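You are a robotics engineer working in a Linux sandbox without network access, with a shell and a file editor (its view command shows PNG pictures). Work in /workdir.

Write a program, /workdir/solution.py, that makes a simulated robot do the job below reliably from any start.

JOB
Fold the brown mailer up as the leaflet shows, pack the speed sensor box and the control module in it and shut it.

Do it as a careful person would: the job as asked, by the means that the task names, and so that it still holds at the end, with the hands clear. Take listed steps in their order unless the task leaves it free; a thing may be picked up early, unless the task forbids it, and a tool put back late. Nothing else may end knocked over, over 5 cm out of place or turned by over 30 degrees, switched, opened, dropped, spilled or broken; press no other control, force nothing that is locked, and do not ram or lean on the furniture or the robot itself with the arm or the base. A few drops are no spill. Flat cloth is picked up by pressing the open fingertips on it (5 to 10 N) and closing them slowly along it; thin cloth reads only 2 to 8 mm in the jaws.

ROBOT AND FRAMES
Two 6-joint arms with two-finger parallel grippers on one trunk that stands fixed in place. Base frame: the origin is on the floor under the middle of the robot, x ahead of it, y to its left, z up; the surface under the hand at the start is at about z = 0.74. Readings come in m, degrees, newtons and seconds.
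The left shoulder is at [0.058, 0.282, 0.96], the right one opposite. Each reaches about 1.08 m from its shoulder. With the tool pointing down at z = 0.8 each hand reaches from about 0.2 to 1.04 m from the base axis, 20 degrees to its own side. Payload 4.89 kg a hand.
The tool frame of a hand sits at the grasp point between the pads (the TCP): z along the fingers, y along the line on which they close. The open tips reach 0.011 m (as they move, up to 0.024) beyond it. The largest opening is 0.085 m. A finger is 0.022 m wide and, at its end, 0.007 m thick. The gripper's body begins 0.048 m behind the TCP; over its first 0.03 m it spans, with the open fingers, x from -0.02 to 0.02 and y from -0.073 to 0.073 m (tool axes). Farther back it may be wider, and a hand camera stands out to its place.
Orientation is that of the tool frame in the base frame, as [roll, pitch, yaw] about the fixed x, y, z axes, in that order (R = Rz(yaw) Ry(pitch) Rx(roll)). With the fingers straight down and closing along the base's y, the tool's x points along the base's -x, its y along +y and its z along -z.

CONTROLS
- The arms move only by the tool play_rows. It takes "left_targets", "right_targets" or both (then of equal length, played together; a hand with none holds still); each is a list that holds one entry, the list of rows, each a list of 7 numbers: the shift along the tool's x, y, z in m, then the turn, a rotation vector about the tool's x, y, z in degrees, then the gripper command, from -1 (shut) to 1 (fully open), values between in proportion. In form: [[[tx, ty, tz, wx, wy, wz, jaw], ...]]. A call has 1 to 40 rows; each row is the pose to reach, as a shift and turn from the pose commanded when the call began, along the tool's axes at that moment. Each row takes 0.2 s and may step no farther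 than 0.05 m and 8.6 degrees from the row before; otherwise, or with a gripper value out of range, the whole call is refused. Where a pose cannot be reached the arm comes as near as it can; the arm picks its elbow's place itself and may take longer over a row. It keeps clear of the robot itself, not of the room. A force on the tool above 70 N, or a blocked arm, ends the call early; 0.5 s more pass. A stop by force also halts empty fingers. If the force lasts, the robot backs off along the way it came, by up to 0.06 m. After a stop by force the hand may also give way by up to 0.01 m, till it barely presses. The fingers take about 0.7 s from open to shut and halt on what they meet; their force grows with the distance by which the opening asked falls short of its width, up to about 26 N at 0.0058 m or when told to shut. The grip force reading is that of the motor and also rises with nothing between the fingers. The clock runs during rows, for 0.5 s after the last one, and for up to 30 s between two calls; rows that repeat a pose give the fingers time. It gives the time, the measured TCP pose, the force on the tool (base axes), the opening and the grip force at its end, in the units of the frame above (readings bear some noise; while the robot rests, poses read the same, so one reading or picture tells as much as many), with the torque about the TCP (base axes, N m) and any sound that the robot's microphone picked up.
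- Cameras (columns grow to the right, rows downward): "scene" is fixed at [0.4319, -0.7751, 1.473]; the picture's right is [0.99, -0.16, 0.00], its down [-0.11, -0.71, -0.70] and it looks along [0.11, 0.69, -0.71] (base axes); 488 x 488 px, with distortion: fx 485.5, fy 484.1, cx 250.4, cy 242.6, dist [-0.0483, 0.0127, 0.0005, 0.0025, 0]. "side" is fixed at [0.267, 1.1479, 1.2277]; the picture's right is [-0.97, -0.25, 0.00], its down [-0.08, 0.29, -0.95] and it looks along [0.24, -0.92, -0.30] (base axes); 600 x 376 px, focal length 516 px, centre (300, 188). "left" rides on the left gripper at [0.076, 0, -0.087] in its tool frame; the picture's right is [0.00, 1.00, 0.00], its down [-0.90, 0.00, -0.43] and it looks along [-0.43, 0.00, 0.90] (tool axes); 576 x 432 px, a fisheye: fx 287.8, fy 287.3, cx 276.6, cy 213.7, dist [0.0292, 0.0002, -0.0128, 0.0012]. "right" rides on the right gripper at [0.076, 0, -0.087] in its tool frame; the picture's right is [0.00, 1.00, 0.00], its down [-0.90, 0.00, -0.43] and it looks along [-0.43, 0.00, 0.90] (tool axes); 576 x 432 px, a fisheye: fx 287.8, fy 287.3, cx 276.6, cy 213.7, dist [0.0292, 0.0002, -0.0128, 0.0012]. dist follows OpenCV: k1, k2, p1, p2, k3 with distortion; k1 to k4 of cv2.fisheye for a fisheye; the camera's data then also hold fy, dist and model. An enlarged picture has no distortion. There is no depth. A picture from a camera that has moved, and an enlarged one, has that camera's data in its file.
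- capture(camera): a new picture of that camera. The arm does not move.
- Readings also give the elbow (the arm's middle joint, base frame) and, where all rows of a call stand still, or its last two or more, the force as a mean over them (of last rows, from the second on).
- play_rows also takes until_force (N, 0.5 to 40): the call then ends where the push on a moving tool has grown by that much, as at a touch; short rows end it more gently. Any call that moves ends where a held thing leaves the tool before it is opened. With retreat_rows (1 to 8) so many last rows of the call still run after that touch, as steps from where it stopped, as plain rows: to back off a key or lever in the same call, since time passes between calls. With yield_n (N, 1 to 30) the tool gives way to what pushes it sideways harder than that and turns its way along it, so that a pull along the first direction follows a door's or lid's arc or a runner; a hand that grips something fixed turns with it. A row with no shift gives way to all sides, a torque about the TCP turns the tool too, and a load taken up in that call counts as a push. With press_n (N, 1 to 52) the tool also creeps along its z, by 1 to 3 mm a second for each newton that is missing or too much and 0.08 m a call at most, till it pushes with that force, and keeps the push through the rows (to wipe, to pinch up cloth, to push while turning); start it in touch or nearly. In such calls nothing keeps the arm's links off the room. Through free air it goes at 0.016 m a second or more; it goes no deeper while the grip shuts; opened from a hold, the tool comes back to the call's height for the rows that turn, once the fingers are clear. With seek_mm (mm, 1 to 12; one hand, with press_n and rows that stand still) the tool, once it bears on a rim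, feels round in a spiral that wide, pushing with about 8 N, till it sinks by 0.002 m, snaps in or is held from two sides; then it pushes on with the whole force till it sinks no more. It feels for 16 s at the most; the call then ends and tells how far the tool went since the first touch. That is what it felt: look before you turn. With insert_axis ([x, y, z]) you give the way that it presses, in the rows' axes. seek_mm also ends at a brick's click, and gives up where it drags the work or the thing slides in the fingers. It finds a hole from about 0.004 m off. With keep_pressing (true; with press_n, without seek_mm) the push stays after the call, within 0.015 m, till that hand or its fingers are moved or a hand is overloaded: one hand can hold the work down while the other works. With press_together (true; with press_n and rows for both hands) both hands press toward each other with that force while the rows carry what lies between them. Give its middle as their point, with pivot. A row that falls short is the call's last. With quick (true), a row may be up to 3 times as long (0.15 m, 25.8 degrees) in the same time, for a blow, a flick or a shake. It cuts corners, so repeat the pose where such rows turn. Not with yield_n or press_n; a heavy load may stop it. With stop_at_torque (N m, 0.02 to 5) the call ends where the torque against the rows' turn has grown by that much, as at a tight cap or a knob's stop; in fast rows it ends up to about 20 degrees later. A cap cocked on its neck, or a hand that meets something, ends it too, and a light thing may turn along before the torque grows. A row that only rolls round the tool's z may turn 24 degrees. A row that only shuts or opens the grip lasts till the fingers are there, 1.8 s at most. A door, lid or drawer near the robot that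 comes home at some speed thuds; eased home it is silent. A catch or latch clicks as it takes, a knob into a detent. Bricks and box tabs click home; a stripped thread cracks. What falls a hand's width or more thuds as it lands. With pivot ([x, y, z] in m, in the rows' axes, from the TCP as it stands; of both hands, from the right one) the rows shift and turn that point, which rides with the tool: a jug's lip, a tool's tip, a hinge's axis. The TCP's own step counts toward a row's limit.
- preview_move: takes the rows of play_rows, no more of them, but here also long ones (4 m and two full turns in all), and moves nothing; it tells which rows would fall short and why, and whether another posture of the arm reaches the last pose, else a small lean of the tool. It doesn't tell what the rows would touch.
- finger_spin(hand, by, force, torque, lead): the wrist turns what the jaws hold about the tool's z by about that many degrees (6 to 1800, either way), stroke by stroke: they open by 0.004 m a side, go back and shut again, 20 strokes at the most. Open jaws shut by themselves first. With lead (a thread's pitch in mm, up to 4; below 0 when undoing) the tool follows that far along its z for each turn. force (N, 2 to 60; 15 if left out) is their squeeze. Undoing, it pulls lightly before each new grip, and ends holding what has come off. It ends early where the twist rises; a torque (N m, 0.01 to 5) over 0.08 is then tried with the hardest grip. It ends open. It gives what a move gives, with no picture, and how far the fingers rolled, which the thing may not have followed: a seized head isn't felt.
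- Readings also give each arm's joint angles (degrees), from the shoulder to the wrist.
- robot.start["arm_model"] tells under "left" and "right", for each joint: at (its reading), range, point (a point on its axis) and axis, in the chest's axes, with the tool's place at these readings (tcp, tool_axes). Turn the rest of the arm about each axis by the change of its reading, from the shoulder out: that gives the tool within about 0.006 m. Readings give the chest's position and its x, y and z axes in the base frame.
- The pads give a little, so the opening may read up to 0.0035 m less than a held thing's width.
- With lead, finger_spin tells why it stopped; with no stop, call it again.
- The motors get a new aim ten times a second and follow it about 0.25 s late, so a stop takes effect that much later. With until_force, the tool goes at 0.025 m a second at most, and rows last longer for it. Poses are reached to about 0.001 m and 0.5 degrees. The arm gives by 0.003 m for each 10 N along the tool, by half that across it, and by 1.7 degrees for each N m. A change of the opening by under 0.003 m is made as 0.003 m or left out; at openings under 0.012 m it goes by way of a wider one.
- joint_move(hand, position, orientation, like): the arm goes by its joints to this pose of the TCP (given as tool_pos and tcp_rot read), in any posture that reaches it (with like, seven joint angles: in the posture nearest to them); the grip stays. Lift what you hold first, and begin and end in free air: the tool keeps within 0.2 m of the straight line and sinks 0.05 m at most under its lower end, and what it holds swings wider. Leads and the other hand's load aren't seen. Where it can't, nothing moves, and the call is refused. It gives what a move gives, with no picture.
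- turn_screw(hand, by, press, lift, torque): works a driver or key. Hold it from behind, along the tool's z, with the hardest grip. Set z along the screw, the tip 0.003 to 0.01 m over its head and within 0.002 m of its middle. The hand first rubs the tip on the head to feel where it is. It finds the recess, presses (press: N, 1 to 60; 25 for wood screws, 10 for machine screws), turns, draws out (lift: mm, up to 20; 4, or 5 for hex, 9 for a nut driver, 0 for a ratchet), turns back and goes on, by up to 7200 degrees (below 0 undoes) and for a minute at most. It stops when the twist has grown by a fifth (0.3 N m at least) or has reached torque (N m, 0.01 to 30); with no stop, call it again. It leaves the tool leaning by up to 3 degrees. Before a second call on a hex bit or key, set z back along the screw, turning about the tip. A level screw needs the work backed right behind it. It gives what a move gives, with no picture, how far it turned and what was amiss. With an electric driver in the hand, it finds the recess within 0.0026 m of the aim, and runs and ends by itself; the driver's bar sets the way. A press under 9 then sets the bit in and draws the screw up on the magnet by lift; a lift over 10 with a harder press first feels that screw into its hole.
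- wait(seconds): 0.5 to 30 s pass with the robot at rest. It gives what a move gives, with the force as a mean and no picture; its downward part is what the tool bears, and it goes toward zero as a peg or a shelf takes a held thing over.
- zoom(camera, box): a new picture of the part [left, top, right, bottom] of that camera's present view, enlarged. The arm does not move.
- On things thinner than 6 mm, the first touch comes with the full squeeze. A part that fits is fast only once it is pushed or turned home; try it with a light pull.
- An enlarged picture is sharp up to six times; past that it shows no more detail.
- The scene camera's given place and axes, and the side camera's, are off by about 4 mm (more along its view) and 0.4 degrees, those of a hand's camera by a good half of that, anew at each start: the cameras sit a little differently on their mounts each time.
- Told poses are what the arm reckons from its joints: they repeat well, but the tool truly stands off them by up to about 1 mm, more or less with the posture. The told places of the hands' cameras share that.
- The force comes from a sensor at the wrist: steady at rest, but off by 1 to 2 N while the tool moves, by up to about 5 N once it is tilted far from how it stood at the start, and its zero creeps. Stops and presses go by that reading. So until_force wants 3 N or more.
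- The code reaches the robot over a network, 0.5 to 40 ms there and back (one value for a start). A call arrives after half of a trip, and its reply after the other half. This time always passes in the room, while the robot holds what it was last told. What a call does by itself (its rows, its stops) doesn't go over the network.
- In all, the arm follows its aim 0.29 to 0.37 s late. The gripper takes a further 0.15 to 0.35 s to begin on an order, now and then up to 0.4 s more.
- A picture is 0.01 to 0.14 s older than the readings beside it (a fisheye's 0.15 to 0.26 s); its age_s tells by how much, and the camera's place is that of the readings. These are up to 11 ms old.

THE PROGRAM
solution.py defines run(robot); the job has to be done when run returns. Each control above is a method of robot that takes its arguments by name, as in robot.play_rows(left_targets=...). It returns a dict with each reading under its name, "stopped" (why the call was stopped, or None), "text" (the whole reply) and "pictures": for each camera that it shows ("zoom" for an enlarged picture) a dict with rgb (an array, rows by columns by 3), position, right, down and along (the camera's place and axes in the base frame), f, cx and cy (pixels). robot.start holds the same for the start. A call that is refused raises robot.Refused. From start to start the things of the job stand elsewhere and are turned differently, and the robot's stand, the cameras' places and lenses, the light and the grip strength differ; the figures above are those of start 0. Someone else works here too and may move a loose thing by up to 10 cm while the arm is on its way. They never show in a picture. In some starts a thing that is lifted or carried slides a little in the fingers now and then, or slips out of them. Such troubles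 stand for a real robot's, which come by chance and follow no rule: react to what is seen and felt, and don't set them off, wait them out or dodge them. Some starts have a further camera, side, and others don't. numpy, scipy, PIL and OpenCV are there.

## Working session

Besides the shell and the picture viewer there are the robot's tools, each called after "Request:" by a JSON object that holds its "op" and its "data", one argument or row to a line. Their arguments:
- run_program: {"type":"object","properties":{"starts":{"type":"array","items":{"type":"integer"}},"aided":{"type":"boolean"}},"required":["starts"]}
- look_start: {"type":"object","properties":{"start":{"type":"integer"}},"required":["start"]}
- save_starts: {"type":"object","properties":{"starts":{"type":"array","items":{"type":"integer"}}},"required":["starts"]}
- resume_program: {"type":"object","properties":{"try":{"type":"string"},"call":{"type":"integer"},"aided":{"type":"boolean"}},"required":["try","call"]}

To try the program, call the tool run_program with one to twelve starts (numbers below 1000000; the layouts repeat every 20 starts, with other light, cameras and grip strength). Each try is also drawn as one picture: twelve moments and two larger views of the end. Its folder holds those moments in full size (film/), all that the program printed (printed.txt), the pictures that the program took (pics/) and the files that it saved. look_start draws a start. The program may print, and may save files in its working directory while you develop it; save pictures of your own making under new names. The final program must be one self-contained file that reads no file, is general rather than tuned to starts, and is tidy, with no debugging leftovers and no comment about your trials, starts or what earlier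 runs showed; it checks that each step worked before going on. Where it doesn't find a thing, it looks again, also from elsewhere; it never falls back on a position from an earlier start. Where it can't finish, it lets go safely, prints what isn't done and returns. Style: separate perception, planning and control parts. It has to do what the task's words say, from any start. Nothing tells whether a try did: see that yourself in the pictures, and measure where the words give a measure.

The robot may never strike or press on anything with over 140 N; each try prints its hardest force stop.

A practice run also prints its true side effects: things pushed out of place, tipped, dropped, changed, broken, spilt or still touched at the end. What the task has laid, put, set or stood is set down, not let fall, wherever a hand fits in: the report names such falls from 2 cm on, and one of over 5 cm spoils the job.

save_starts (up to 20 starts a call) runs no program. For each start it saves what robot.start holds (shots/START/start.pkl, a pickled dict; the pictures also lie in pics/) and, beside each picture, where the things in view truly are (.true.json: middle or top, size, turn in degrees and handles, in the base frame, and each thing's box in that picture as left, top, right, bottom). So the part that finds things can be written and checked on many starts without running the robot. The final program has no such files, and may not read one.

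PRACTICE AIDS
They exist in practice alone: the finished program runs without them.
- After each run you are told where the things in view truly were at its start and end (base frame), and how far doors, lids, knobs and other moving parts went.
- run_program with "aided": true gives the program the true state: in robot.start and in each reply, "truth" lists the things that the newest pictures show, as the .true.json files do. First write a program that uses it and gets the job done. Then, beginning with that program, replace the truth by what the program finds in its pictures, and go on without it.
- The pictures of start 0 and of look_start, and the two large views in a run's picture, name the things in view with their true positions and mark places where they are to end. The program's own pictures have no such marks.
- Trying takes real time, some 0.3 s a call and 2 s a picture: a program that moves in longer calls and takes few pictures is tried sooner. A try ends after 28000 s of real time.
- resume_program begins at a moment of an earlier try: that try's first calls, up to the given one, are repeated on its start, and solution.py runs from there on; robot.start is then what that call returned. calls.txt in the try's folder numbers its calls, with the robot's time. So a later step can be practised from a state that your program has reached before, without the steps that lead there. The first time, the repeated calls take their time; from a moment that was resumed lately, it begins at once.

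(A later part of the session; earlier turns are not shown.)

```bash
cd /workdir && cat src/head.py && cat src/plan.py
```

```text
"""Fold the brown mailer, pack the speed sensor box and the control module in it, and shut it.

Lengths are in mm and angles in degrees. The mailer's own frame has its origin on the table under
the middle of the base panel, u toward its right side wall, v toward the lid and z up.
A pose is (TCP, tool axes, opening of the fingers).

Parts: geometry, perception, planning, control, and the job that ties them together.
"""
from collections import namedtuple

import cv2
import numpy as np
from scipy.spatial.transform import Rotation

# ======================================================================================
# Geometry
# ======================================================================================

HANDS = ('left', 'right')
SIDE = {'left': -1, 'right': 1}
OTHER = {'left': 'right', 'right': 'left'}
TABLE_HEIGHT = 740.0
CARD = 3.0
RIM_HEIGHT = 63.3
WIDE_OPEN = 85.0

Pose = namedtuple('Pose', 'at axes gap')


def vec(*values):
    return np.array(values, float)


UP = vec(0, 0, 1)


def cos(degrees):
    return np.cos(np.radians(degrees))


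def sin(degrees):
    return np.sin(np.radians(degrees))


def wrapped(degrees, period=360):
    return (degrees + period / 2) % period - period / 2


def rotation(*degrees):
    """The matrix of a rotation vector."""
    return cv2.Rodrigues(np.radians(vec(*degrees)))[0]


def steps(start, end, size):
    return np.linspace(start, end, int(abs(end - start) / size) + 2)


class Frame:
    """A level frame on the table."""

    def __init__(self, origin, yaw):
        self.origin, self.yaw = np.array(origin, float), wrapped(yaw)
        self.axes = rotation(0, 0, yaw)

    def to_base(self, points):
        return np.asarray(points) @ self.axes.T + self.origin

    def from_base(self, points):
        return (np.asarray(points) - self.origin) @ self.axes


def panel_table():
    """The die-cut blank, flat. For each panel: parent, a point on its crease, outward direction, outline."""
    def both_halves(half):
        return half + [(-u, v) for u, v in reversed(half)]

    corner = [(52.5 + 20 * cos(a), 245 + 20 * sin(a)) for a in range(0, 91, 30)]
    notch = [(11 * cos(a), -111 + 11 * sin(a)) for a in range(0, 90, 30)]
    ear = [(85, 54.5), (128, 54.5), (132, 58), (132, 93), (107, 108), (85, 109.5)]
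    wing = [(77, 115), (88, 117.5), (98, 124), (108, 133), (118, 144), (128, 157), (128, 187), (77, 205)]
    table = {
        'base': (None, (0, 0), (0, 1), both_halves([(88, -51.5), (88, 51.5)])),
        'front': ('base', (0, -51.5), (0, -1), both_halves([(85, -51.5), (85, -111)] + notch)),
        'back': ('base', (0, 51.5), (0, 1), both_halves([(85, 51.5), (85, 111.3)])),
        'lid': ('back', (0, 111.3), (0, 1), both_halves([(77, 111.3), (77, 211.3)])),
        'tuck': ('lid', (0, 211.3), (0, 1), both_halves([(72.5, 211.3)] + corner)),
    }
    for side, s in SIDE.items():
        for name, parent, point, outline in (
                ('outer', 'base', (88, 0), [(88, -52.7), (148.3, -52.7), (148.3, 52.7), (88, 52.7)]),
                ('top', f'{side} outer', (148.3, 0), [(148.3, -49), (155, -49), (155, 49), (148.3, 49)]),
                ('inner', f'{side} top', (155, 0), [(155, -49), (213, -45.7), (213, 45.7), (155, 49)]),
                ('front ear', 'front', (85, -51.5), [(u, -v) for u, v in ear]),
                ('back ear', 'back', (85, 51.5), ear),
                ('wing', 'lid', (77, 111.3), wing)):
            table[f'{side} {name}'] = parent, (s * point[0], point[1]), (s, 0), [(s * u, v) for u, v in outline]
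    return table


PANELS = panel_table()
TRAY = {name: 90 for name in PANELS if name not in ('base', 'lid', 'tuck', 'left wing', 'right wing')}


def fold(angles):
    """For each panel, the turn and the shift that take its flat points (mid-card) to where they are."""
    placed = {'base': (np.eye(3), UP * CARD / 2)}
    for name, (parent, point, out, _) in PANELS.items():
        if parent:
            turn, shift = placed[parent]
            angle, pivot = angles.get(name, 0.0), vec(*point, 0)
            own = rotation(out[1] * angle, -out[0] * angle, 0)
            placed[name] = turn @ own, shift + turn @ (pivot - own @ pivot)
    return placed


def crease(angles, name):
    """A panel's point on its crease, its outward direction and the normal of its inner face."""
    turn, shift = fold(angles)[name]
    _, point, out, _ = PANELS[name]
    return shift + turn @ vec(*point, 0), turn @ vec(*out, 0), turn[:, 2]


def tip_reach(gap):
    """How far the fingertips lie beyond the TCP at this opening."""
    return np.sqrt(57.1 ** 2 - (gap / 2 - 5) ** 2) - 32.9


def tip_points(gap, fingers=(-1, 1)):
    """The outline of the fingers' rounded ends, in the tool frame."""
    end, points = tip_reach(gap), []
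    for finger in fingers:
        for s in (-1, 1):
            for a in range(0, 91, 15):
                x, z = 6.5 + 4.5 * cos(a), end - 4.5 + 4.5 * sin(a)
                points += [(s * x, finger * (gap / 2 + depth), z) for depth in (0, 7)]
            points += [(s * 7, finger * (gap / 2 + 11), end - 6), (s * 7, finger * (gap / 2 + 12.5), end - 10)]
    return np.array(points)


# An item's faces are drawn as patches (x0, y0, x1, y1, colour as a share of the table's red, green and blue).
Item = namedtuple('Item', 'name length width height underside printing')
WHITE, BLUE, PRINT, DARK, GREY = (1.5, 1.4, 1.3), (.5, .7, 1.2), (.95, .9, .85), (.5, .47, .44), (1.2, 1.12, 1.05)
ITEMS = (
    Item('speed sensor box', 100, 46, 18, ((-50, -23, 50, 23, WHITE),),
         ((-50, 11, 50, 21.5, BLUE), (-50, -21.5, 50, -19.5, BLUE), (-33, -2, 33, 9, PRINT))),
    Item('control module', 89, 50, 18, ((-44.5, -25, 29, 25, DARK), (29, -13, 44.5, 13, GREY)),
         ((-29, -14, 13, 14, WHITE),)),
)


# ======================================================================================
# Planning
# Poses in the mailer's frame are those of the right hand; the left hand works their mirror image.
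# ======================================================================================

CAMERA_IN_TOOL = vec(76, 0, -87)
BLANK_MIDDLE = vec(0, 20, 0)
ROBOT_FRONT = 195
TABLE_DEPTH = 380
DRAG_GAIN = 1.25
GRIP_DEPTH = 12


def attitude(lean_u, lean_v, camera):
    """Axes of a hand that points down, its body leaning by these degrees and its camera toward this azimuth."""
    return rotation(-lean_v, lean_u, 0) @ rotation(0, 0, camera) @ np.diag([1., -1, -1])


def shifted(pose, du=0, dv=0, dz=0):
    return pose._replace(at=pose.at + vec(du, dv, dz))


def backed(pose, distance):
    return pose._replace(at=pose.at - pose.axes[:, 2] * distance)


def opened(pose, gap):
    return pose._replace(gap=gap)


def mirrored(pose):
    flip = vec(-1, 1, 1)
    return Pose(pose.at * flip, flip[:, None] * pose.axes * vec(1, -1, 1), pose.gap)


def tips_of(pose, fingers=(-1, 1)):
    return tip_points(pose.gap, fingers) @ pose.axes.T + pose.at


def touching(axes, gap, point, normal, fingers=(-1, 1)):
    """The pose at which the fingertips press along normal on a face, at point."""
    tips = tip_points(gap, fingers) @ axes.T
    lead = tips @ normal
    weight = np.exp(lead - lead.max())
    middle = weight @ tips / weight.sum()
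    return Pose(point - middle - normal * (lead.max() - middle @ normal), axes, gap)


def on_panel(angles, name, radius, u, axes, gap=0, fingers=(-1, 1)):
    """The fingertips on a panel's outer face, this far from its crease."""
    point, out, normal = crease(angles, name)
    return touching(axes, gap, point + radius * out - normal * CARD / 2 + vec(u, 0, 0), normal, fingers)


def raised_to(pose, lowest):
    return shifted(pose, dz=max(0, lowest - tips_of(pose)[:, 2].min()))


def between(keys, counts):
    keys = np.array(keys, float)
    return [keys[0]] + [a + (b - a) * k / n for a, b, n in zip(keys, keys[1:], counts) for k in range(1, n + 1)]


# ---- Looking

def looking(axes, target, distance):
    """The pose whose camera has target in the free part of its picture."""
    return Pose(target - axes @ (distance * vec(-sin(8), 0, cos(8)) + CAMERA_IN_TOOL), axes, WIDE_OPEN)


def watch_pose():
    return looking(attitude(40, 8, -90), vec(0, 45, 30), 420)


def calibration_poses():
    return [looking(attitude(*angles), vec(20, 45, 0), distance) for angles, distance in (
        ((48, 0, 180), 350), ((25, 0, 0), 360), ((36, -8, 55), 380))]


def survey_pose(hand, x, y, tilt):
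    """In the frame of the table: the camera above (x, y), tilted toward the robot."""
    axes = attitude(tilt, 0, 180)
    return Pose(vec(x, -SIDE[hand] * y, 370) - axes @ CAMERA_IN_TOOL, axes, WIDE_OPEN)


# ---- Where the mailer is worked on

def station_at_edge(edge, height):
    """The lid points away from the robot and the front wall hangs over the table's edge."""
    return Frame(vec(edge + 85, 0, height), -90)


def station_for_back(edge, height):
    """Turned so that the right hand reaches behind the lid and the left arm keeps clear of its shoulder."""
    return Frame(vec(edge + 85, 0, height), -108)


def station_for_tray(edge, height):
    """Far enough from the shoulders for hands that lean outward."""
    return Frame(vec(max(edge + 75, 445), 0, height), -90)


def lies_at(frame, station, slack=1):
    u, v, _ = station.from_base(frame.origin) / slack
    return abs(u) < 20 and abs(v) < 5 and abs(wrapped(frame.yaw - station.yaw)) < 2.5 * slack


def blank_route(frame, goal, edge):
    """Frames along which the flat blank is turned and slid to goal, clear of the robot and the table's back."""
    start, end = frame.to_base(BLANK_MIDDLE), goal.to_base(BLANK_MIDDLE)
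    turn = wrapped(goal.yaw - frame.yaw)
    rim = rim_points(Mailer(Frame(vec(0, 0, 0), 0), {}))[:, 0] - BLANK_MIDDLE
    route = [Frame(start, frame.yaw)]
    for share in np.linspace(0, 1, int(abs(turn) / 6) + 2):
        turned = Frame(start + (end - start) * share, frame.yaw + turn * share)
        reach = rim @ turned.axes[0]
        turned.origin[0] = max(min(turned.origin[0], edge + TABLE_DEPTH - reach.max()), ROBOT_FRONT - reach.min())
        route.append(turned)
    return route


def drag_paths(route, edge):
    """One stroke along the route, with a hand on each side of the blank's middle, and the frame that it ends at.

    The hands go a little farther than the blank is to, since the card creeps under them.
    """
    turns = DRAG_GAIN * (np.unwrap([frame.yaw for frame in route], period=360) - route[0].yaw)
    places = [route[0].origin + DRAG_GAIN * (frame.origin - route[0].origin) for frame in route]
    for count in range(len(route), 1, -1):
        bearings = 90 - turns[count - 1] / 2 + turns[:count]
        points = {hand: np.array([place[:2] - SIDE[hand] * 100 * vec(cos(bearing), sin(bearing))
                                  for place, bearing in zip(places, bearings)]) for hand in HANDS}
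        if abs(turns[count - 1]) <= 104 and min(own[:, 0].min() for own in points.values()) > edge + 20:
            break
    axes = {hand: attitude(0, -SIDE[hand] * 22, -SIDE[hand] * 90) for hand in HANDS}
    paths = {hand: [pressing(*point, axes[hand]) for point in points[hand]] for hand in HANDS}
    return paths, Frame(route[count - 1].to_base(-BLANK_MIDDLE), route[count - 1].yaw)


def is_in_the_way(place, route):
    return abs(place[1]) < 325 or min(np.linalg.norm((frame.origin - place)[:2]) for frame in route) < 320


def parking_places(place, route, edge):
    side = np.sign(place[1])
    y = side * max(385, max(side * frame.origin[1] for frame in route) + 335)
    return [vec(edge + x, y + side * dy, place[2]) for dy in (0, 60) for x in (140, 220, 90, 290)]


# ---- Holding the mailer

def pressing(u, v, axes, gap=0):
    return touching(axes, gap, vec(u, v, CARD), -UP)


HOLD_ON_LID = pressing(0, 135, attitude(15, -25, -90))
HOLD_ON_FAR_WALL = pressing(-105, 30, attitude(38, 0, -90))
HOLD_FOR_LIFT = pressing(0, -20, attitude(25, -25, -45))
HOLD_ON_BASE = pressing(45, 28, attitude(30, -14, -90))
HOLD_ON_SIDE_FLAP = pressing(144, -18, attitude(45, 0, 180), 45)


def pinch_on_front(tip_height):
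    axes = attitude(25, 0, 0)
    return Pose(vec(28, -51.5, tip_height) - axes[:, 2] * tip_reach(0), axes, 62)


def hold_on_side_wall():
    axes = attitude(22, 0, 0)
    return Pose(vec(89.5, 0, RIM_HEIGHT) - axes @ vec(-1.5, 0, tip_reach(62)), axes, 62)


# ---- Raising the flaps that lie flat on the table

FLAPS = {'tuck': ('tuck', 53.7, 0, 180), 'inner': ('right top', 64.7, 32, -90)}


def on_flap_edge(flap, angle, squeeze):
    """Shut, upright fingers whose back bears on a flap's free edge, so that friction lifts it to this angle."""
    name, length, along, camera = FLAPS[flap]
    point, out, normal = crease({name: angle}, name)
    level = crease({}, name)[1]
    corner = point + along * abs(level[[1, 0, 2]]) + (length - squeeze) * out - normal * CARD / 2
    return Pose(corner + 7 * level + UP * tip_reach(0), attitude(0, 0, camera), 0)


def lid_lift_path(last):
    """The fingers go under the tuck flap from the side and raise lid and back wall by it."""
    shaft = np.vstack([tip_points(0) - UP * depth for depth in range(0, 28, 2)])
    path = []
    for angle in np.r_[steps(0, 10, 2), steps(13, last, 3)]:
        axes = attitude(42, np.interp(angle, [30, 100], [0, 20]), 180)
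        point, out, normal = crease({'back': angle, 'lid': min(angle * 0.75, 10), 'tuck': 28}, 'tuck')
        radius, u = np.interp(angle, [0, 2, 10, last], [40, 40, 8, 28]), np.interp(angle, [0, 6], [66, 62])
        at = point + radius * out + vec(u, 0, 0) - axes[:, 2] * tip_reach(0)
        under = shaft @ axes.T + at
        at = at - normal * (((under[under[:, 0] < 72.5] - point) @ normal).max() + CARD / 2)
        path.append((angle, raised_to(Pose(at, axes, 0), 1)))
    return path


# ---- Front and back wall

def on_front(angle):
    """Shut fingers that hold the front wall at this angle: by its edge while it is low, then by its face."""
    axes = attitude(0, -np.interp(angle, [20, 60], [15, 25]), 90)
    point, out, normal = crease({'front': angle}, 'front')
    if axes[:, 2] @ normal >= 0:
        return on_panel({'front': angle}, 'front', np.interp(angle, [70, 110, 125, 175], [49, 54, 54, 44]), 45, axes)
    rim = point + vec(45, 0, 0) - normal * CARD / 2 + np.interp(angle, [20, 45], [57.5, 59.5]) * out
    return Pose(rim - axes @ vec(11 * np.sign(axes[:, 0] @ normal), 0, tip_reach(0) - 11), axes, 0)


def on_back(angle):
    """Shut fingers behind the back wall: high up on the lid at first, then on the wall itself."""
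    axes = attitude(np.interp(angle, [65, 120], [30, 5]), np.interp(angle, [65, 120], [46, 25]), -90)
    return on_panel({'back': angle}, 'back', np.interp(angle, [88, 108, 125, 175], [120, 54, 54, 44]), -35, axes)


def behind_lid(angle):
    return on_panel({'back': angle}, 'back', 130, 50, attitude(30, 30, -90))


def wall_angle_at(name, pose):
    """The angle of a wall that the fingertips bear on at this pose."""
    tips, angles = tips_of(pose), np.arange(100, 185, 0.5)
    lead = [((tips - point) @ normal).max() + CARD / 2 for point, _, normal in (crease({name: a}, name) for a in angles)]
    return angles[np.abs(lead).argmin()]


# ---- Ears and side walls

def ear_path(wall, last):
    """Shut fingers sweep an ear inward, well past the angle at which it is to rest.

    The back wall isn't held, and if it tips forward its ear jams on the card below. So that ear is pushed
    low and far out, by fingers that rise as they go, while the hand winds its way round the lid's wing.
    """
    keys = {  # ear, lean along u and v, the camera's azimuth, radius and height of the touch
        'back': [(-15, 44, 20, -166, 37, 7), (15, 42, 4, -150, 37, 8), (45, 37, -16, -175, 37, 15),
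                 (75, 39, -27, -178, 36, 20), (110, 35, -32, -122, 33, 15), (160, 28, -30, -105, 33, 15)],
        'front': [(100, 6, -14, -90, 33, 32), (150, 6, -6, -90, 33, 32)]}
    name, (angles, *columns), path = f'right {wall} ear', np.transpose(keys[wall]), []
    for angle in steps(-62 if wall == 'back' else -55, last, 7):
        *leans, radius, height = (np.interp(angle, angles, column) for column in columns)
        pose = on_panel({wall: 90, name: angle}, name, radius, 0, attitude(*leans))
        path.append((angle, shifted(pose, dz=height - tips_of(pose)[:, 2].min())))
    return path


def side_path():
    """The inner finger raises the side and rolls the inner wall down over the ears; the outer one backs the wall."""
    keys = [  # outer wall, wall top, inner wall, radius of the touch, lean along u and v, opening, outer finger's slack
        (0, 0, 15, 44, 40, 0, 0, 0), (2, 6, 34, 44, 40, 0, 0, 0), (20, 8, 44, 42, 40, 0, 0, 0),
        (55, 8, 44, 42, 32, -5, 0, 0), (90, 9, 46, 42, 22, -9, 44, 0), (90, 12, 70, 36, 20, -12, 50, 6),
        (90, 12, 100, 34, 20, -14, 44, 1), (90, 12, 135, 32, 10, -15, 30, 0), (90, 28, 133, 32, 0, -18, 18, 0)]
    path = []
    for outer, top, inner, radius, lean_u, lean_v, gap, slack in between(keys, (2, 4, 6, 6, 4, 5, 5, 4)):
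        angles = {'right outer': outer, 'right top': top, 'right inner': inner}
        axes = attitude(lean_u, lean_v, -90)
        point, out, normal = crease(angles, 'right inner')
        finger = 1 if axes[0, 1] < 0 else -1
        if axes[:, 2] @ normal < 0 and outer < 45:
            pose = Pose(point - normal * CARD / 2 + 60 * out - axes @ vec(0, finger * 12.5, tip_reach(0) - 16), axes, gap)
        else:
            for _ in range(6):
                pose = on_panel(angles, 'right inner', radius, 0, axes, gap, (finger,))
                if inner >= 70:
                    gap += 89.5 + slack - tips_of(pose, (-finger,))[:, 0].min()
        path.append(raised_to(pose, 2))
    return path


def on_ridge(lean, gap, height):
    """The fingers straddle the double wall; the edge of the leaning palm is over its ridge at this height."""
    axes = attitude(0, -lean, -90)
    return Pose(vec(84.6, -22, height) - axes @ vec(15, 0, -48), axes, gap)


# ---- The lid

def before_lid(angle):
    """Shut fingers on the inner face of the lid."""
    point, out, normal = crease({**TRAY, 'lid': angle}, 'lid')
    axes = attitude(28, np.interp(angle, [-70, -5], [0, -36]), -90)
    return touching(axes, 0, point + 68 * out + normal * CARD / 2 + vec(50, 0, 0), -normal)


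def across_lid(lid, gap, offset=0):
    """The fingers point in from the side, within the lid's plane, and close across it."""
    point, out, normal = crease({**TRAY, 'lid': lid}, 'lid')
    along = -cos(38) * vec(1, 0, 0) - sin(38) * out
    at = point + 60 * out + vec(54, 0, 0) + normal * offset - along * tip_reach(0)
    return Pose(at, np.column_stack([np.cross(normal, along), normal, along]), gap)


def on_wing(lid, angle, gap):
    """The front finger on a wing's outer face. Past upright, an open back finger comes to lie behind the lid."""
    axes = across_lid(lid, 0).axes
    hinge, rise, inward = crease({**TRAY, 'lid': lid}, 'lid')
    point, out, normal = crease({**TRAY, 'lid': lid, 'right wing': angle}, 'right wing')
    contact = point + 60 * rise + np.interp(angle, [60, 150], [36, 30]) * out - normal * CARD / 2
    if not gap:
        return touching(axes, 0, contact, normal)
    for _ in range(5):
        pose = touching(axes, gap, contact, normal, (1,))
        if angle > 95:
            gap += (pose.at - hinge) @ inward - gap / 2 + CARD / 2 + np.interp(angle, [95, 135], [8, 0])
    return pose


def inside_wing(lid, angle):
    """The side of the shut fingers bears on a wing's inner face, at its free edge."""
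    point, out, normal = crease({**TRAY, 'lid': lid, 'right wing': angle}, 'right wing')
    edge = point + 61 * crease({**TRAY, 'lid': lid}, 'lid')[1] + 51 * out + normal * CARD / 2
    axes = attitude(16, -18, 0)
    return Pose(edge - axes @ vec(11, 0, tip_reach(0) - 17), axes, 0)


def on_tuck(lid, angle):
    axes = attitude(30, np.interp(lid + angle, [0, 90], [30, 0]), -90)
    return on_panel({**TRAY, 'lid': lid, 'tuck': angle}, 'tuck', 38, 30, axes)


def shut_path(first):
    """The back finger brings the lid down; the front one presses the tuck flap in until it is behind the front wall."""
    keys = [  # lid, tuck flap, the back finger's distance from the flap, lean, opening
        (first, 60, 8, 28, 80), (0, 60, 14, 25, 80), (30, 60, 20, 22, 80), (40, 62, 22, 14, 56), (46, 88, 27, -8, 0),
        (53, 114, 31, -24, 0), (67, 107, 29, -22, 34), (73, 102, 26, -15, 45), (92, 90, 18, -5, 50)]
    path = []
    for lid, tuck, back, lean, gap in between(keys, (7, 5, 3, 4, 4, 4, 2, 5)):
        angles, axes = {**TRAY, 'lid': lid, 'tuck': tuck}, attitude(15, lean, 0)
        behind = 1 if axes[1, 1] > 0 else -1
        corner, _, inward = crease(angles, 'tuck')
        for _ in range(12):
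            pose = on_panel(angles, 'lid', 100 - back, 20, axes, gap, (behind,))
            if 40 < lid <= 67:
                gap = np.clip(gap + ((tips_of(pose, (-behind,)) - corner) @ inward).max() + CARD / 2, 0, 76)
        path.append(pose)
    return path


# ---- The items

def over_item(top, camera, width):
    """Upright fingers across an item whose top has its middle at top."""
    return Pose(top + UP * (tip_reach(width) - GRIP_DEPTH), attitude(0, 0, camera), width)


def packing_poses(item, top):
    """The hand with an item: in the mailer, as deep as the knuckles allow; above it; and out beside it."""
    inside = opened(over_item(vec(0, -5, max(top + 2, 21 + GRIP_DEPTH)), 0, item.width), item.width - 5)
    above = opened(over_item(vec(0, -5, 72 + item.height), 0, item.width), item.width - 5)
    return inside, above, shifted(above, du=190)


PEERING = Pose(vec(25, -5, 165), attitude(0, 0, 0), WIDE_OPEN)


def is_between_walls(point, mailer):
    return mailer.angles.get('front', 0) > 45 and (abs(mailer.frame.from_base(point)[:2]) < (120, 65)).all()


def is_inside(lie):
    return lie.tilt == 0 and lie.at[2] < RIM_HEIGHT and abs(lie.at[0]) < 80


def is_on_wall(lie):
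    return lie.tilt != 0 or lie.at[2] > RIM_HEIGHT


def across_leaning(item, lie, side):
    """Fingers square to the top of an item that rests on a wall, toward its raised end."""
    axes = attitude(min(abs(lie.tilt), 50), 0, 180 + side * lie.yaw)
    offset = vec(15 if lie.tilt else 0, 0, GRIP_DEPTH - tip_reach(item.width))
    return Pose(lie.at * vec(side, 1, 1) + axes @ offset, axes, item.width + 14)


def shift_to_clear(item, lie):
    """How far a packed item has to go, inward and back, to leave room for the wing and the tuck flap."""
    along, across = abs(rotation(0, 0, lie.yaw)[:2, :2]) @ vec(item.length, item.width) / 2
    return vec(min(0, 66 - abs(lie.at[0]) - along), max(0, across - lie.at[1] - 38))


def on_packed(lie):
    return touching(attitude(15, 0, 0), 0, vec(abs(lie.at[0]), *lie.at[1:]), -UP)
```

Request:
{"op": "resume_program", "data": {
  "try": "059_start37",
  "call": 312,
  "aided": true
}}

```text
start 37: the program ran to its end; ended at 1049 s after 204 calls; force stops 0; side effects: control module was let fall 4 cm into its place; picture: runs/071_start37/film.png
truly, at the start (base frame, m): brown mailer middle [0.665, 0.009, 0.741], turned 59.0 degrees; speed sensor box middle [0.668, 0.227, 0.749], turned -56.0 degrees; brown mailer inside top [0.662, 0.011, 0.743], turned 59.0 degrees; control module middle [0.639, -0.448, 0.749], turned 168.0 degrees; brown mailer right lid wing middle [0.579, 0.178, 0.741], turned to 0.0 degrees (shut 90.0, open 0.0); brown mailer lid middle [0.527, 0.093, 0.741], turned to -0.0 degrees (shut 90.0, open 0.0); brown mailer right back ear middle [0.653, 0.143, 0.741], turned to 0.0 degrees (shut 90.0, open 0.0); brown mailer back wall middle [0.595, 0.052, 0.741], turned to -0.0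 degrees (shut 90.0, open 0.0); brown mailer tuck flap middle [0.462, 0.133, 0.741], turned to -0.0 degrees (shut 90.0, open 0.0); brown mailer right outer wall middle [0.727, 0.11, 0.741], turned to -0.0 degrees (shut 90.0, open 0.0); brown mailer right wall top middle [0.744, 0.139, 0.741], turned to -0.0 degrees (shut 90.0, open 0.0); brown mailer left lid wing middle [0.476, 0.009, 0.741], turned to 0.0 degrees (shut 90.0, open 0.0); brown mailer right inner wall middle [0.761, 0.167, 0.741], turned to -0.0 degrees (shut 90.0, open 0.0); brown mailer left back ear middle [0.541, -0.041, 0.741], turned to 0.0 degrees (shut 90.0, open 0.0); brown mailer right front ear middle [0.789, 0.059, 0.741], turned to -0.0 degrees (shut 90.0, open 0.0); brown mailer front wall middle [0.735, -0.033, 0.741], turned to 0.0 degrees (shut 90.0, open 0.0)
truly, at the end (base frame, m): brown mailer middle [0.524, 0.001, 0.741], turned -99.0 degrees; speed sensor box middle [0.521, 0.014, 0.752], turned -97.0 degrees; control module middle [0.522, -0.036, 0.772], turned -97.0 degrees; brown mailer left wall top middle [0.537, 0.085, 0.802], turned to 86.4 degrees (shut 90.0, open 0.0); brown mailer right wall top middle [0.511, -0.083, 0.802], turned to 77.9 degrees (shut 90.0, open 0.0); brown mailer left lid wing middle [0.534, 0.076, 0.785], turned to 92.8 degrees (shut 90.0, open 0.0); brown mailer left outer wall middle [0.538, 0.088, 0.772], turned to 89.5 degrees (shut 90.0, open 0.0); brown mailer right lid wing middle [0.511, -0.076, 0.785], turned to 87.9 degrees (shut 90.0, open 0.0); brown mailer right outer wall middle [0.511, -0.086, 0.772], turned to 89.7 degrees (shut 90.0, open 0.0); brown mailer right inner wall middle [0.512, -0.08, 0.774], turned to 102.3 degrees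 (shut 90.0, open 0.0); brown mailer lid middle [0.525, 0.001, 0.807], turned to 82.9 degrees (shut 90.0, open 0.0); brown mailer back wall middle [0.575, -0.007, 0.772], turned to 91.1 degrees (shut 90.0, open 0.0); brown mailer tuck flap middle [0.476, 0.008, 0.785], turned to 96.1 degrees (shut 90.0, open 0.0); brown mailer front wall middle [0.473, 0.009, 0.771], turned to 89.6 degrees (shut 90.0, open 0.0)
truly, parts that move: brown mailer right lid wing turns from 90 (shut) to 0 (open) degrees: 0 at the start, 0 to 172 on the way, 87.9 at the end; brown mailer lid turns from 90 (shut) to 0 (open) degrees: -0 at the start, -44 to 83.2 on the way, 82.9 at the end; brown mailer right back ear turns from 90 (shut) to 0 (open) degrees: 0 at the start, 0 to 89.4 on the way, 89.4 at the end; brown mailer back wall turns from 90 (shut) to 0 (open) degrees: -0 at the start, -0 to 91.3 on the way, 91.1 at the end; brown mailer tuck flap turns from 90 (shut) to 0 (open) degrees: -0 at the start, -0 to 100.8 on the way, 96.1 at the end; brown mailer right outer wall turns from 90 (shut) to 0 (open) degrees: -0 at the start, -0 to 89.7 on the way, 89.7 at the end; brown mailer right wall top turns from 90 (shut) to 0 (open) degrees: -0 at the start, -0 to 82.4 on the way, 77.9 at the end; brown mailer left lid wing turns from 90 (shut) to 0 (open) degrees: 0 at the start, -0.3 to 172 on the way, 92.8 at the end
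gap after 41.300000000000004
Trouble while trying to pack the speed sensor box: x56.
Lie(at=array([-45.2,  -4.1,  46. ]), tilt=54, yaw=np.float64(-1.1899380711475658)) true centre [-49.9  -2.7  44. ] 43 0 4.0s
Lie(at=array([-1., -4., 21.]), tilt=0, yaw=np.float64(0.11938704886424034)) true centre [-2.2 -3.7 12. ] 0 0 0.2s
gap after 45.199999999999996
Trouble while trying to pack the control module: x112.
Lie(at=array([142. ,  -4.9,  18. ]), tilt=0, yaw=np.float64(0.7876606379793003)) true centre [139.4  -4.7   9. ] 0 0 4.0s
gap after 45.199999999999996
Trouble while trying to pack the control module: x88.
Lie(at=array([15., -0., 39.]), tilt=0, yaw=np.float64(2.042135550836747)) true centre [29.5  1.4 30. ] 0 1 4.2s
Lie(at=array([15., -0., 39.]), tilt=0, yaw=np.float64(2.042135550836747)) true centre [29.5  1.4 30. ] 0 1 0.2s
Trouble while trying to shut the lid: the lid is not shut.
Trouble while trying to shut the lid: the lid is not shut.
Trouble while trying to shut the lid: the lid is not shut.
The mailer is folded, packed and shut.
```

```bash
cd /workdir && cat src/see.py
```

```text
# ======================================================================================
# Perception
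# ======================================================================================

Mailer = namedtuple('Mailer', 'frame angles')
Lie = namedtuple('Lie', 'at tilt yaw')  # of an item's top, in the mailer's frame; it is tilted about v
CARD_TINT = 0.40
GOOD_FIT = 0.025
GOOD_MATCH = 0.65
CONTENTS = np.array([(u, v, z) for u in (-60, 60) for v in (-38, 32) for z in (CARD, 42)])


def hand_spheres(pose, with_body):
    """Spheres (centre, radius) that cover a gripper."""
    spheres = [((0, s * (pose.gap / 2 + 6), z), 15) for s in (-1, 1) for z in steps(tip_reach(pose.gap) - 8, -30, 10)]
    spheres += [((0, s * y, -50), 24) for s in (-1, 1) for y in (0, 30, 55)]
    if with_body:
        spheres += [((0, 0, z), 60) for z in range(-80, -300, -40)] + [((80, 0, -100), 32)]
    return [(pose.at + pose.axes @ vec(*centre), radius) for centre, radius in spheres]


class View:
    """A picture from a hand's fisheye, with its colours measured against the table's.

    tint is log(red / blue): 0 on the table, a little more on the floor, most on card.
    evidence is 1 on card, -1 where there is none, and 0 where a hand or darkness hides the answer.
    """

    def __init__(self, hand, picture, hand_poses, mount):
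        self.hand, self.mount = hand, mount
        self.place = 1000 * vec(*picture['position'])
        self.axes = Rotation.from_matrix([picture[k] for k in ('right', 'down', 'along')]).as_matrix()
        self.focal, self.centre = vec(picture['f'], picture['fy']), vec(picture['cx'], picture['cy'])
        self.distortion = np.r_[picture['dist'][::-1], 1]
        colour = cv2.GaussianBlur(picture['rgb'].astype(np.float32), (0, 0), 0.7) + 4
        tint = np.log(colour[..., 0] / colour[..., 2])
        clear = self.clear_of(hand_poses, tint.shape)
        lit = clear & (colour.mean(2) > 60)
        table = lit & (abs(tint - np.percentile(tint[lit], 20)) < 0.04)
        self.colour = colour / np.median(colour[table], 0)
        self.tint = tint - np.median(tint[table])
        self.seen = (clear & (self.colour.mean(2) > 0.2)).astype(np.float32)
        self.evidence = np.clip((self.tint - CARD_TINT) / 0.08, -1, 1) * self.seen

    def clear_of(self, hand_poses, shape):
        clear = np.ones(shape, np.uint8)
        for hand, pose in hand_poses.items():
            for centre, radius in hand_spheres(pose, hand != self.hand):
                ray = centre - self.place
                if ray @ self.axes[2] > 0:
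                    size = self.focal[0] * np.arcsin(min(1, radius / np.linalg.norm(ray)))
                    cv2.circle(clear, [int(c) for c in self.project(centre)], int(size) + 3, 0, -1)
        return clear > 0

    def project(self, points, mount=None):
        """Pixels of base-frame points. mount is how the camera sits off its told place: a shift and a turn."""
        mount = self.mount if mount is None else mount
        rays = ((points - self.place) @ self.axes.T - mount[:3]) @ rotation(*mount[3:])
        radius = np.hypot(rays[..., 0], rays[..., 1]) + 1e-9
        angle = np.minimum(np.arctan2(radius, rays[..., 2]), 1.5)
        return rays[..., :2] * (angle * np.polyval(self.distortion, angle ** 2) / radius)[..., None] * self.focal + self.centre

    def from_above(self, layer, centre, reach, cell):
        """A layer of the picture laid on the level plane through centre: columns along x, rows along y."""
        return sample(layer, self.project(plan_points(centre, reach, cell)))


def plan_points(centre, reach, cell):
    ticks = np.arange(-round(reach / cell), round(reach / cell) + 1) * cell
    x, y = np.meshgrid(ticks, ticks)
    return centre + np.stack([x, y, 0 * x], -1)


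def sample(layer, pixels):
    pixels = pixels.astype(np.float32)
    return cv2.remap(layer, pixels[..., 0], pixels[..., 1], cv2.INTER_LINEAR)


def fill_hull(canvas, points, value=1):
    cv2.fillConvexPoly(canvas, cv2.convexHull(np.round(points.reshape(-1, 2) * 8).astype(np.int32)), value, shift=3)


def best_match(plan, centre, cell, pattern, yaws, method):
    """The best score of a pattern on a plan around centre, and the frame of the pattern's middle there."""
    size, best = len(plan), (-np.inf, None)
    for yaw in yaws:
        turn = cv2.getRotationMatrix2D(((size - 1) / 2, (size - 1) / 2), float(yaw), 1)
        scores = cv2.matchTemplate(cv2.warpAffine(plan, turn, (size, size)), pattern, method)
        _, score, _, peak = cv2.minMaxLoc(scores)
        if score > best[0]:
            offset = (vec(*peak) - (vec(*scores.shape[::-1]) - 1) / 2) * cell
            best = score, Frame(Frame(centre, yaw).to_base(vec(*offset, 0)), yaw)
    return best


def find_table_edge(views, height):
    """The x of the table's front edge, or None."""
    centre, reach, cell, found = vec(400, 0, height), 450, 2, []
    for view in views:
        tint, seen = (view.from_above(layer, centre, reach, cell) for layer in (view.tint, view.seen))
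        table = (seen > 0.99) & (abs(tint) < 0.13)
        floor = (seen > 0.99) & (tint > 0.15) & (tint < CARD_TINT)
        for table_row, floor_row in zip(table, floor):
            starts = np.flatnonzero(np.convolve(table_row, np.ones(20), 'valid') == 20)
            if len(starts) and starts[0] > 12 and floor_row[starts[0] - 12:starts[0] - 2].all():
                found.append(centre[0] - reach + (starts[0] - 0.5) * cell)
    return float(np.median(found)) if len(found) > 50 else None


def item_pattern(item, patches, cell):
    half = np.ceil(vec(item.length / 2 + 6, item.width / 2 + 6) / cell).astype(int)
    fine = np.full(((2 * half[1] + 1) * 4, (2 * half[0] + 1) * 4, 3), 0.92, np.float32)
    for *corners, colour in patches:
        (x0, y0), (x1, y1) = np.round((np.reshape(corners, (2, 2)) / cell + half + 0.5) * 4).astype(int)
        fine[y0:y1, x0:x1] = colour
    return cv2.GaussianBlur(cv2.resize(fine, None, fx=0.25, fy=0.25, interpolation=cv2.INTER_AREA) - 1, (0, 0), 0.8)


def match_item(item, view, near, reach, allowed=None, slope=np.eye(3)):
    """The score and the frame of the middle of an item's top, sought in the level plane through near.

    With a slope, the plane and the frame in it are to be thought of as turned by that about near.
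    An item may have fallen over, but its plain underside has to match better than its printed face.
    """
    layer = (view.colour - 1) * (view.seen * (view.evidence < 0))[..., None]

    def match(patches, centre, span, cell, yaws, mask=None):
        points = plan_points(centre, span, cell)
        plan = sample(layer, view.project(near + (points - near) @ slope.T))
        if mask:
            plan *= mask(points)[..., None]
        plan += np.random.default_rng(0).normal(0, 0.03, plan.shape).astype(np.float32)
        return best_match(plan, centre, cell, item_pattern(item, patches, cell), yaws, cv2.TM_CCOEFF_NORMED)

    def match_face(patches, handicap):
        _, frame = match(patches, near, reach + 65, 3, range(0, 360, 10), allowed)
        _, frame = match(patches, frame.origin, 85, 1, frame.yaw + np.r_[steps(-8, 8, 2), steps(172, 188, 2)])
        score, frame = match(patches, frame.origin, 70, 1, frame.yaw + steps(-1.5, 1.5, 0.6))
        return score - handicap, frame

    return max(match_face(item.underside + item.printing, 0), match_face(item.underside, 0.23), key=lambda found: found[0])


def find_item(item, views, near, reach, allowed=None):
    """The frame of an item's top, or None if no view shows it."""
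    score, frame = max((match_item(item, view, near, reach, allowed) for view in views), key=lambda match: match[0])
    return frame if score > GOOD_MATCH else None


def find_item_on_table(item, views, edge, height):
    return find_item(item, views, vec(edge + 200, 0, height + item.height), 560,
                     lambda points: (points[..., 0] > edge) & (points[..., 0] < edge + 440))


def resting_places(item, floor):
    """How an item may lie after a fall at the right side wall: u and z of its top's middle, and its tilt."""
    places = [(0, floor + item.height, 0), (85, RIM_HEIGHT + item.height, 0), (175, item.height, 0)]
    for way, wall, ground in ((1, 89.5, 0), (-1, 80, floor)):
        for tilt in range(24, 70, 6):
            foot = min((RIM_HEIGHT - ground) / sin(tilt), item.length) * cos(tilt)
            places.append((wall + way * (foot - item.length / 2 * cos(tilt) + item.height * sin(tilt)),
                           ground + item.length / 2 * sin(tilt) + item.height * cos(tilt), way * tilt))
    return places


def find_item_at_mailer(item, views, frame, places):
    """The lie of an item near one of the places (u, z, tilt), each judged in the view that faces it; or None."""
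    best = GOOD_MATCH, None
    for u, z, tilt in places:
        near, slope = frame.to_base(vec(u, 0, z)), rotation(*frame.axes[:, 1] * tilt)
        view = max(views, key=lambda view: (view.place - near) @ slope[:, 2] / np.linalg.norm(view.place - near))
        score, top = match_item(item, view, near, 35, slope=slope)
        along, across, _ = (top.origin - near) @ frame.axes
        if score > best[0] and abs(along) < (15 if tilt else 45) and abs(across) < 32:
            at = frame.from_base(near + slope @ (top.origin - near))
            best = score, Lie(at, tilt, wrapped(top.yaw - frame.yaw, 180))
    return best[1]


def is_bare_table(views, centre, reach):
    for view in views:
        tint, seen = (view.from_above(layer, centre, reach, 4) for layer in (view.tint, view.seen))
        if ((seen > 0.99) & (abs(tint) < 0.1)).mean() > 0.97:
            return True
    return False


def outline_samples():
    """Points along the outline of each panel on both faces of the card, and whose neighbours they are."""
    flat, following = {}, []
    for name, (_, _, _, outline) in PANELS.items():
        corners = np.array(outline, float)
        rim = np.vstack([np.linspace(a, b, int(np.linalg.norm(b - a) / 6) + 1, endpoint=False)
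                         for a, b in zip(corners, np.roll(corners, -1, 0))])
        flat[name] = np.stack([np.c_[rim, np.full(len(rim), z)] for z in (-CARD / 2, CARD / 2)], 1)
        following += list(len(following) + np.roll(np.arange(len(rim)), -1))
    return flat, np.array(following)


RIMS, FOLLOWING = outline_samples()
RIM_ENDS = np.cumsum([len(rim) for rim in RIMS.values()])[:-1]


def rim_points(mailer):
    """The outline samples in the base frame: sample, face, coordinate."""
    placed = fold(mailer.angles)
    return mailer.frame.to_base(np.vstack([rim @ placed[name][0].T + placed[name][1] for name, rim in RIMS.items()]))


def silhouette(pixels, shape):
    mask = np.zeros(shape, np.float32)
    for panel in np.split(pixels, RIM_ENDS):
        fill_hull(mask, panel)
    return mask


def overlap(mailer, views):
    points = rim_points(mailer)
    return sum((silhouette(view.project(points), view.tint.shape) * view.evidence).sum() for view in views)


def misfit(mailer, views):
    """The share of the mailer's area in the pictures that disagrees with this model of it."""
    points, wrong, area = rim_points(mailer), 0, 1e-6
    for view in views:
        mask = silhouette(view.project(points), view.tint.shape)
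        core, near, around = (change(mask, np.ones((size, size), np.uint8))
                              for change, size in ((cv2.erode, 5), (cv2.dilate, 5), (cv2.dilate, 31)))
        fill_hull(core, view.project(mailer.frame.to_base(CONTENTS)), 0)
        wrong += (core * (view.evidence < -0.5)).sum() + ((around - near) * (view.evidence > 0.5)).sum()
        area += (mask * view.seen).sum()
    return wrong / area if area > 2000 else 1.0


def search_mailer(mailer, views, reach, yaws):
    """The mailer moved to where its outline best covers the card that is seen within reach."""
    cell, half = 5, 70
    centre, best = mailer.frame.origin, []
    points = rim_points(mailer)
    groups = [[view] for view in views] if mailer.angles else [views]
    for group in groups:
        eye = group[0].place
        cast = eye + (points - eye) * ((eye[2] - centre[2]) / (eye[2] - points[..., 2]))[..., None]
        mask = silhouette(mailer.frame.from_base(cast)[..., :2] / cell + half, (2 * half + 1,) * 2)
        pattern = 2 * mask - cv2.dilate(mask, np.ones((13, 13), np.uint8))
        plan = sum(view.from_above(view.evidence, centre, reach + half * cell, cell) for view in group)
        _, frame = best_match(np.clip(plan, -1, 1), centre, cell, pattern, mailer.frame.yaw + yaws, cv2.TM_CCORR)
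        best.append(Mailer(frame, mailer.angles))
    return max(best, key=lambda found: overlap(found, views))


def scan_creases(mailer, views, spans):
    """Each crease in turn is set to the angle in its span that covers the most card; ties keep the old angle."""
    for name, (low, high) in spans.items():
        old = mailer.angles.get(name, 0.0)
        options = [Mailer(mailer.frame, {**mailer.angles, name: a}) for a in (old, *steps(low, high, 6))]
        mailer = max(options, key=lambda option: overlap(option, views) - abs(option.angles[name] - old))
    return mailer


def outline_edges(view, points, reach):
    """For the samples on the model's silhouette: sample, face, outward normal and the card's edge in the picture."""
    pixels = view.project(points)
    mask = silhouette(pixels, view.tint.shape)
    middle = pixels.mean(1)
    along = middle[FOLLOWING] - middle[np.argsort(FOLLOWING)]
    across = along[:, ::-1] * (1, -1) / (np.linalg.norm(along, axis=1, keepdims=True) + 1e-9)
    index, normal = np.tile(np.arange(len(pixels)), 2), np.vstack([across, -across])
    face = np.einsum('nfc,nc->nf', pixels[index], normal).argmax(1)
    start = pixels[index, face]

    def profile(layer, offsets):
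        return sample(layer, start[:, None] + normal[:, None] * offsets[:, None])

    usable = (profile(mask, vec(2, 3.5, 5)).max(1) < 0.1) & (np.linalg.norm(along[index], axis=1) > 2.5)
    offsets = np.arange(-reach - 2, reach + 2.1, 0.5)
    tint, seen = profile(view.tint, offsets), profile(view.seen, offsets) > 0.99
    inside, outside = tint[:, :-8], tint[:, 8:]
    is_edge = (inside > CARD_TINT) & (outside < CARD_TINT) & (inside - outside > 0.15) & seen[:, :-8] & seen[:, 8:]
    drop = np.where(is_edge, tint[:, 3:-5] - tint[:, 5:-3], -1) - 0.003 * abs(offsets[4:-4])
    rows, peak = np.arange(len(index)), drop.argmax(1)
    window = tint[rows[:, None], peak[:, None] + np.arange(9)]
    share = (window - window[:, -1:]) / np.maximum(window[:, :1] - window[:, -1:], 0.1)
    distance = offsets[peak] + 0.5 * (np.clip(share, 0, 1).sum(1) - 0.5)
    keep = usable & is_edge[rows, peak]
    return index[keep], face[keep], normal[keep], (start + normal * distance[:, None])[keep]


def fit_mailer(mailer, views, creases=(), mounts=None):
    """Place, turn and the named creases fitted to the card's edges. Given mounts are fitted too, in place."""
    hands = sorted(mounts or ())
    start = np.r_[mailer.frame.origin[:2], mailer.frame.yaw, [mailer.angles.get(name, 0.0) for name in creases],
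                  np.zeros(6 * len(hands))]
    spread = np.r_[30, 30, 10, [4] * len(creases), [0.7, 0.7, 1, 0.1, 0.1, 0.1] * len(hands)]

    def unpack(x):
        frame = Frame(vec(*x[:2], mailer.frame.origin[2]), x[2])
        return (Mailer(frame, {**mailer.angles, **dict(zip(creases, x[3:]))}),
                dict(zip(hands, x[3 + len(creases):].reshape(-1, 6))))

    def residuals(x, edges):
        model, offsets = unpack(x)
        points = rim_points(model)
        return np.concatenate([((view.project(points[index, face], offsets.get(view.hand)) - target) * normal).sum(1)
                               for view, (index, face, normal, target) in zip(views, edges)])

    x = start.copy()
    for reach in (12, 10, 7, 5, 3, 3):
        points = rim_points(unpack(x)[0])
        edges = [outline_edges(view, points, reach) for view in views]
        misses = residuals(x, edges)
        slope = np.transpose([(residuals(x + nudge, edges) - misses) / 0.01 for nudge in 0.01 * np.eye(len(x))])
        change = np.zeros(len(x))
        for _ in range(5):
            weighted = slope.T / (1 + ((misses + slope @ change) / (reach / 4)) ** 2)
            change = np.linalg.solve(weighted @ slope + np.diag(spread ** -2), (start - x) / spread ** 2 - weighted @ misses)
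        x += change
        for hand, offset in unpack(x)[1].items():
            mounts[hand][:] = offset
    return unpack(x)[0]


def fit_folds(mailer, views, spans):
    """The mailer fitted to the views, with the creases that may lie anywhere in their spans."""
    mailer = fit_mailer(mailer, views, list(spans))
    return fit_mailer(scan_creases(mailer, views, spans), views, list(spans)) if spans else mailer


def recognise_mailer(guess, views, spans):
    """As fit_folds; where that explains the views badly, the mailer is sought farther off, then with all creases free."""
    def better(*options):
        return min(options, key=lambda option: misfit(option, views))

    mailer = fit_folds(guess, views, spans)
    for reach, yaws in ((160, np.arange(-45, 46, 3)), (260, np.arange(0, 360, 4))):
        if misfit(mailer, views) > GOOD_FIT:
            mailer = better(mailer, fit_folds(search_mailer(guess, views, reach, yaws), views, spans))
    if misfit(mailer, views) > 2 * GOOD_FIT:
        mailer = better(mailer, fit_folds(mailer, views, {name: (-60, 130) for name in PANELS if name != 'base'}))
    return mailer
```

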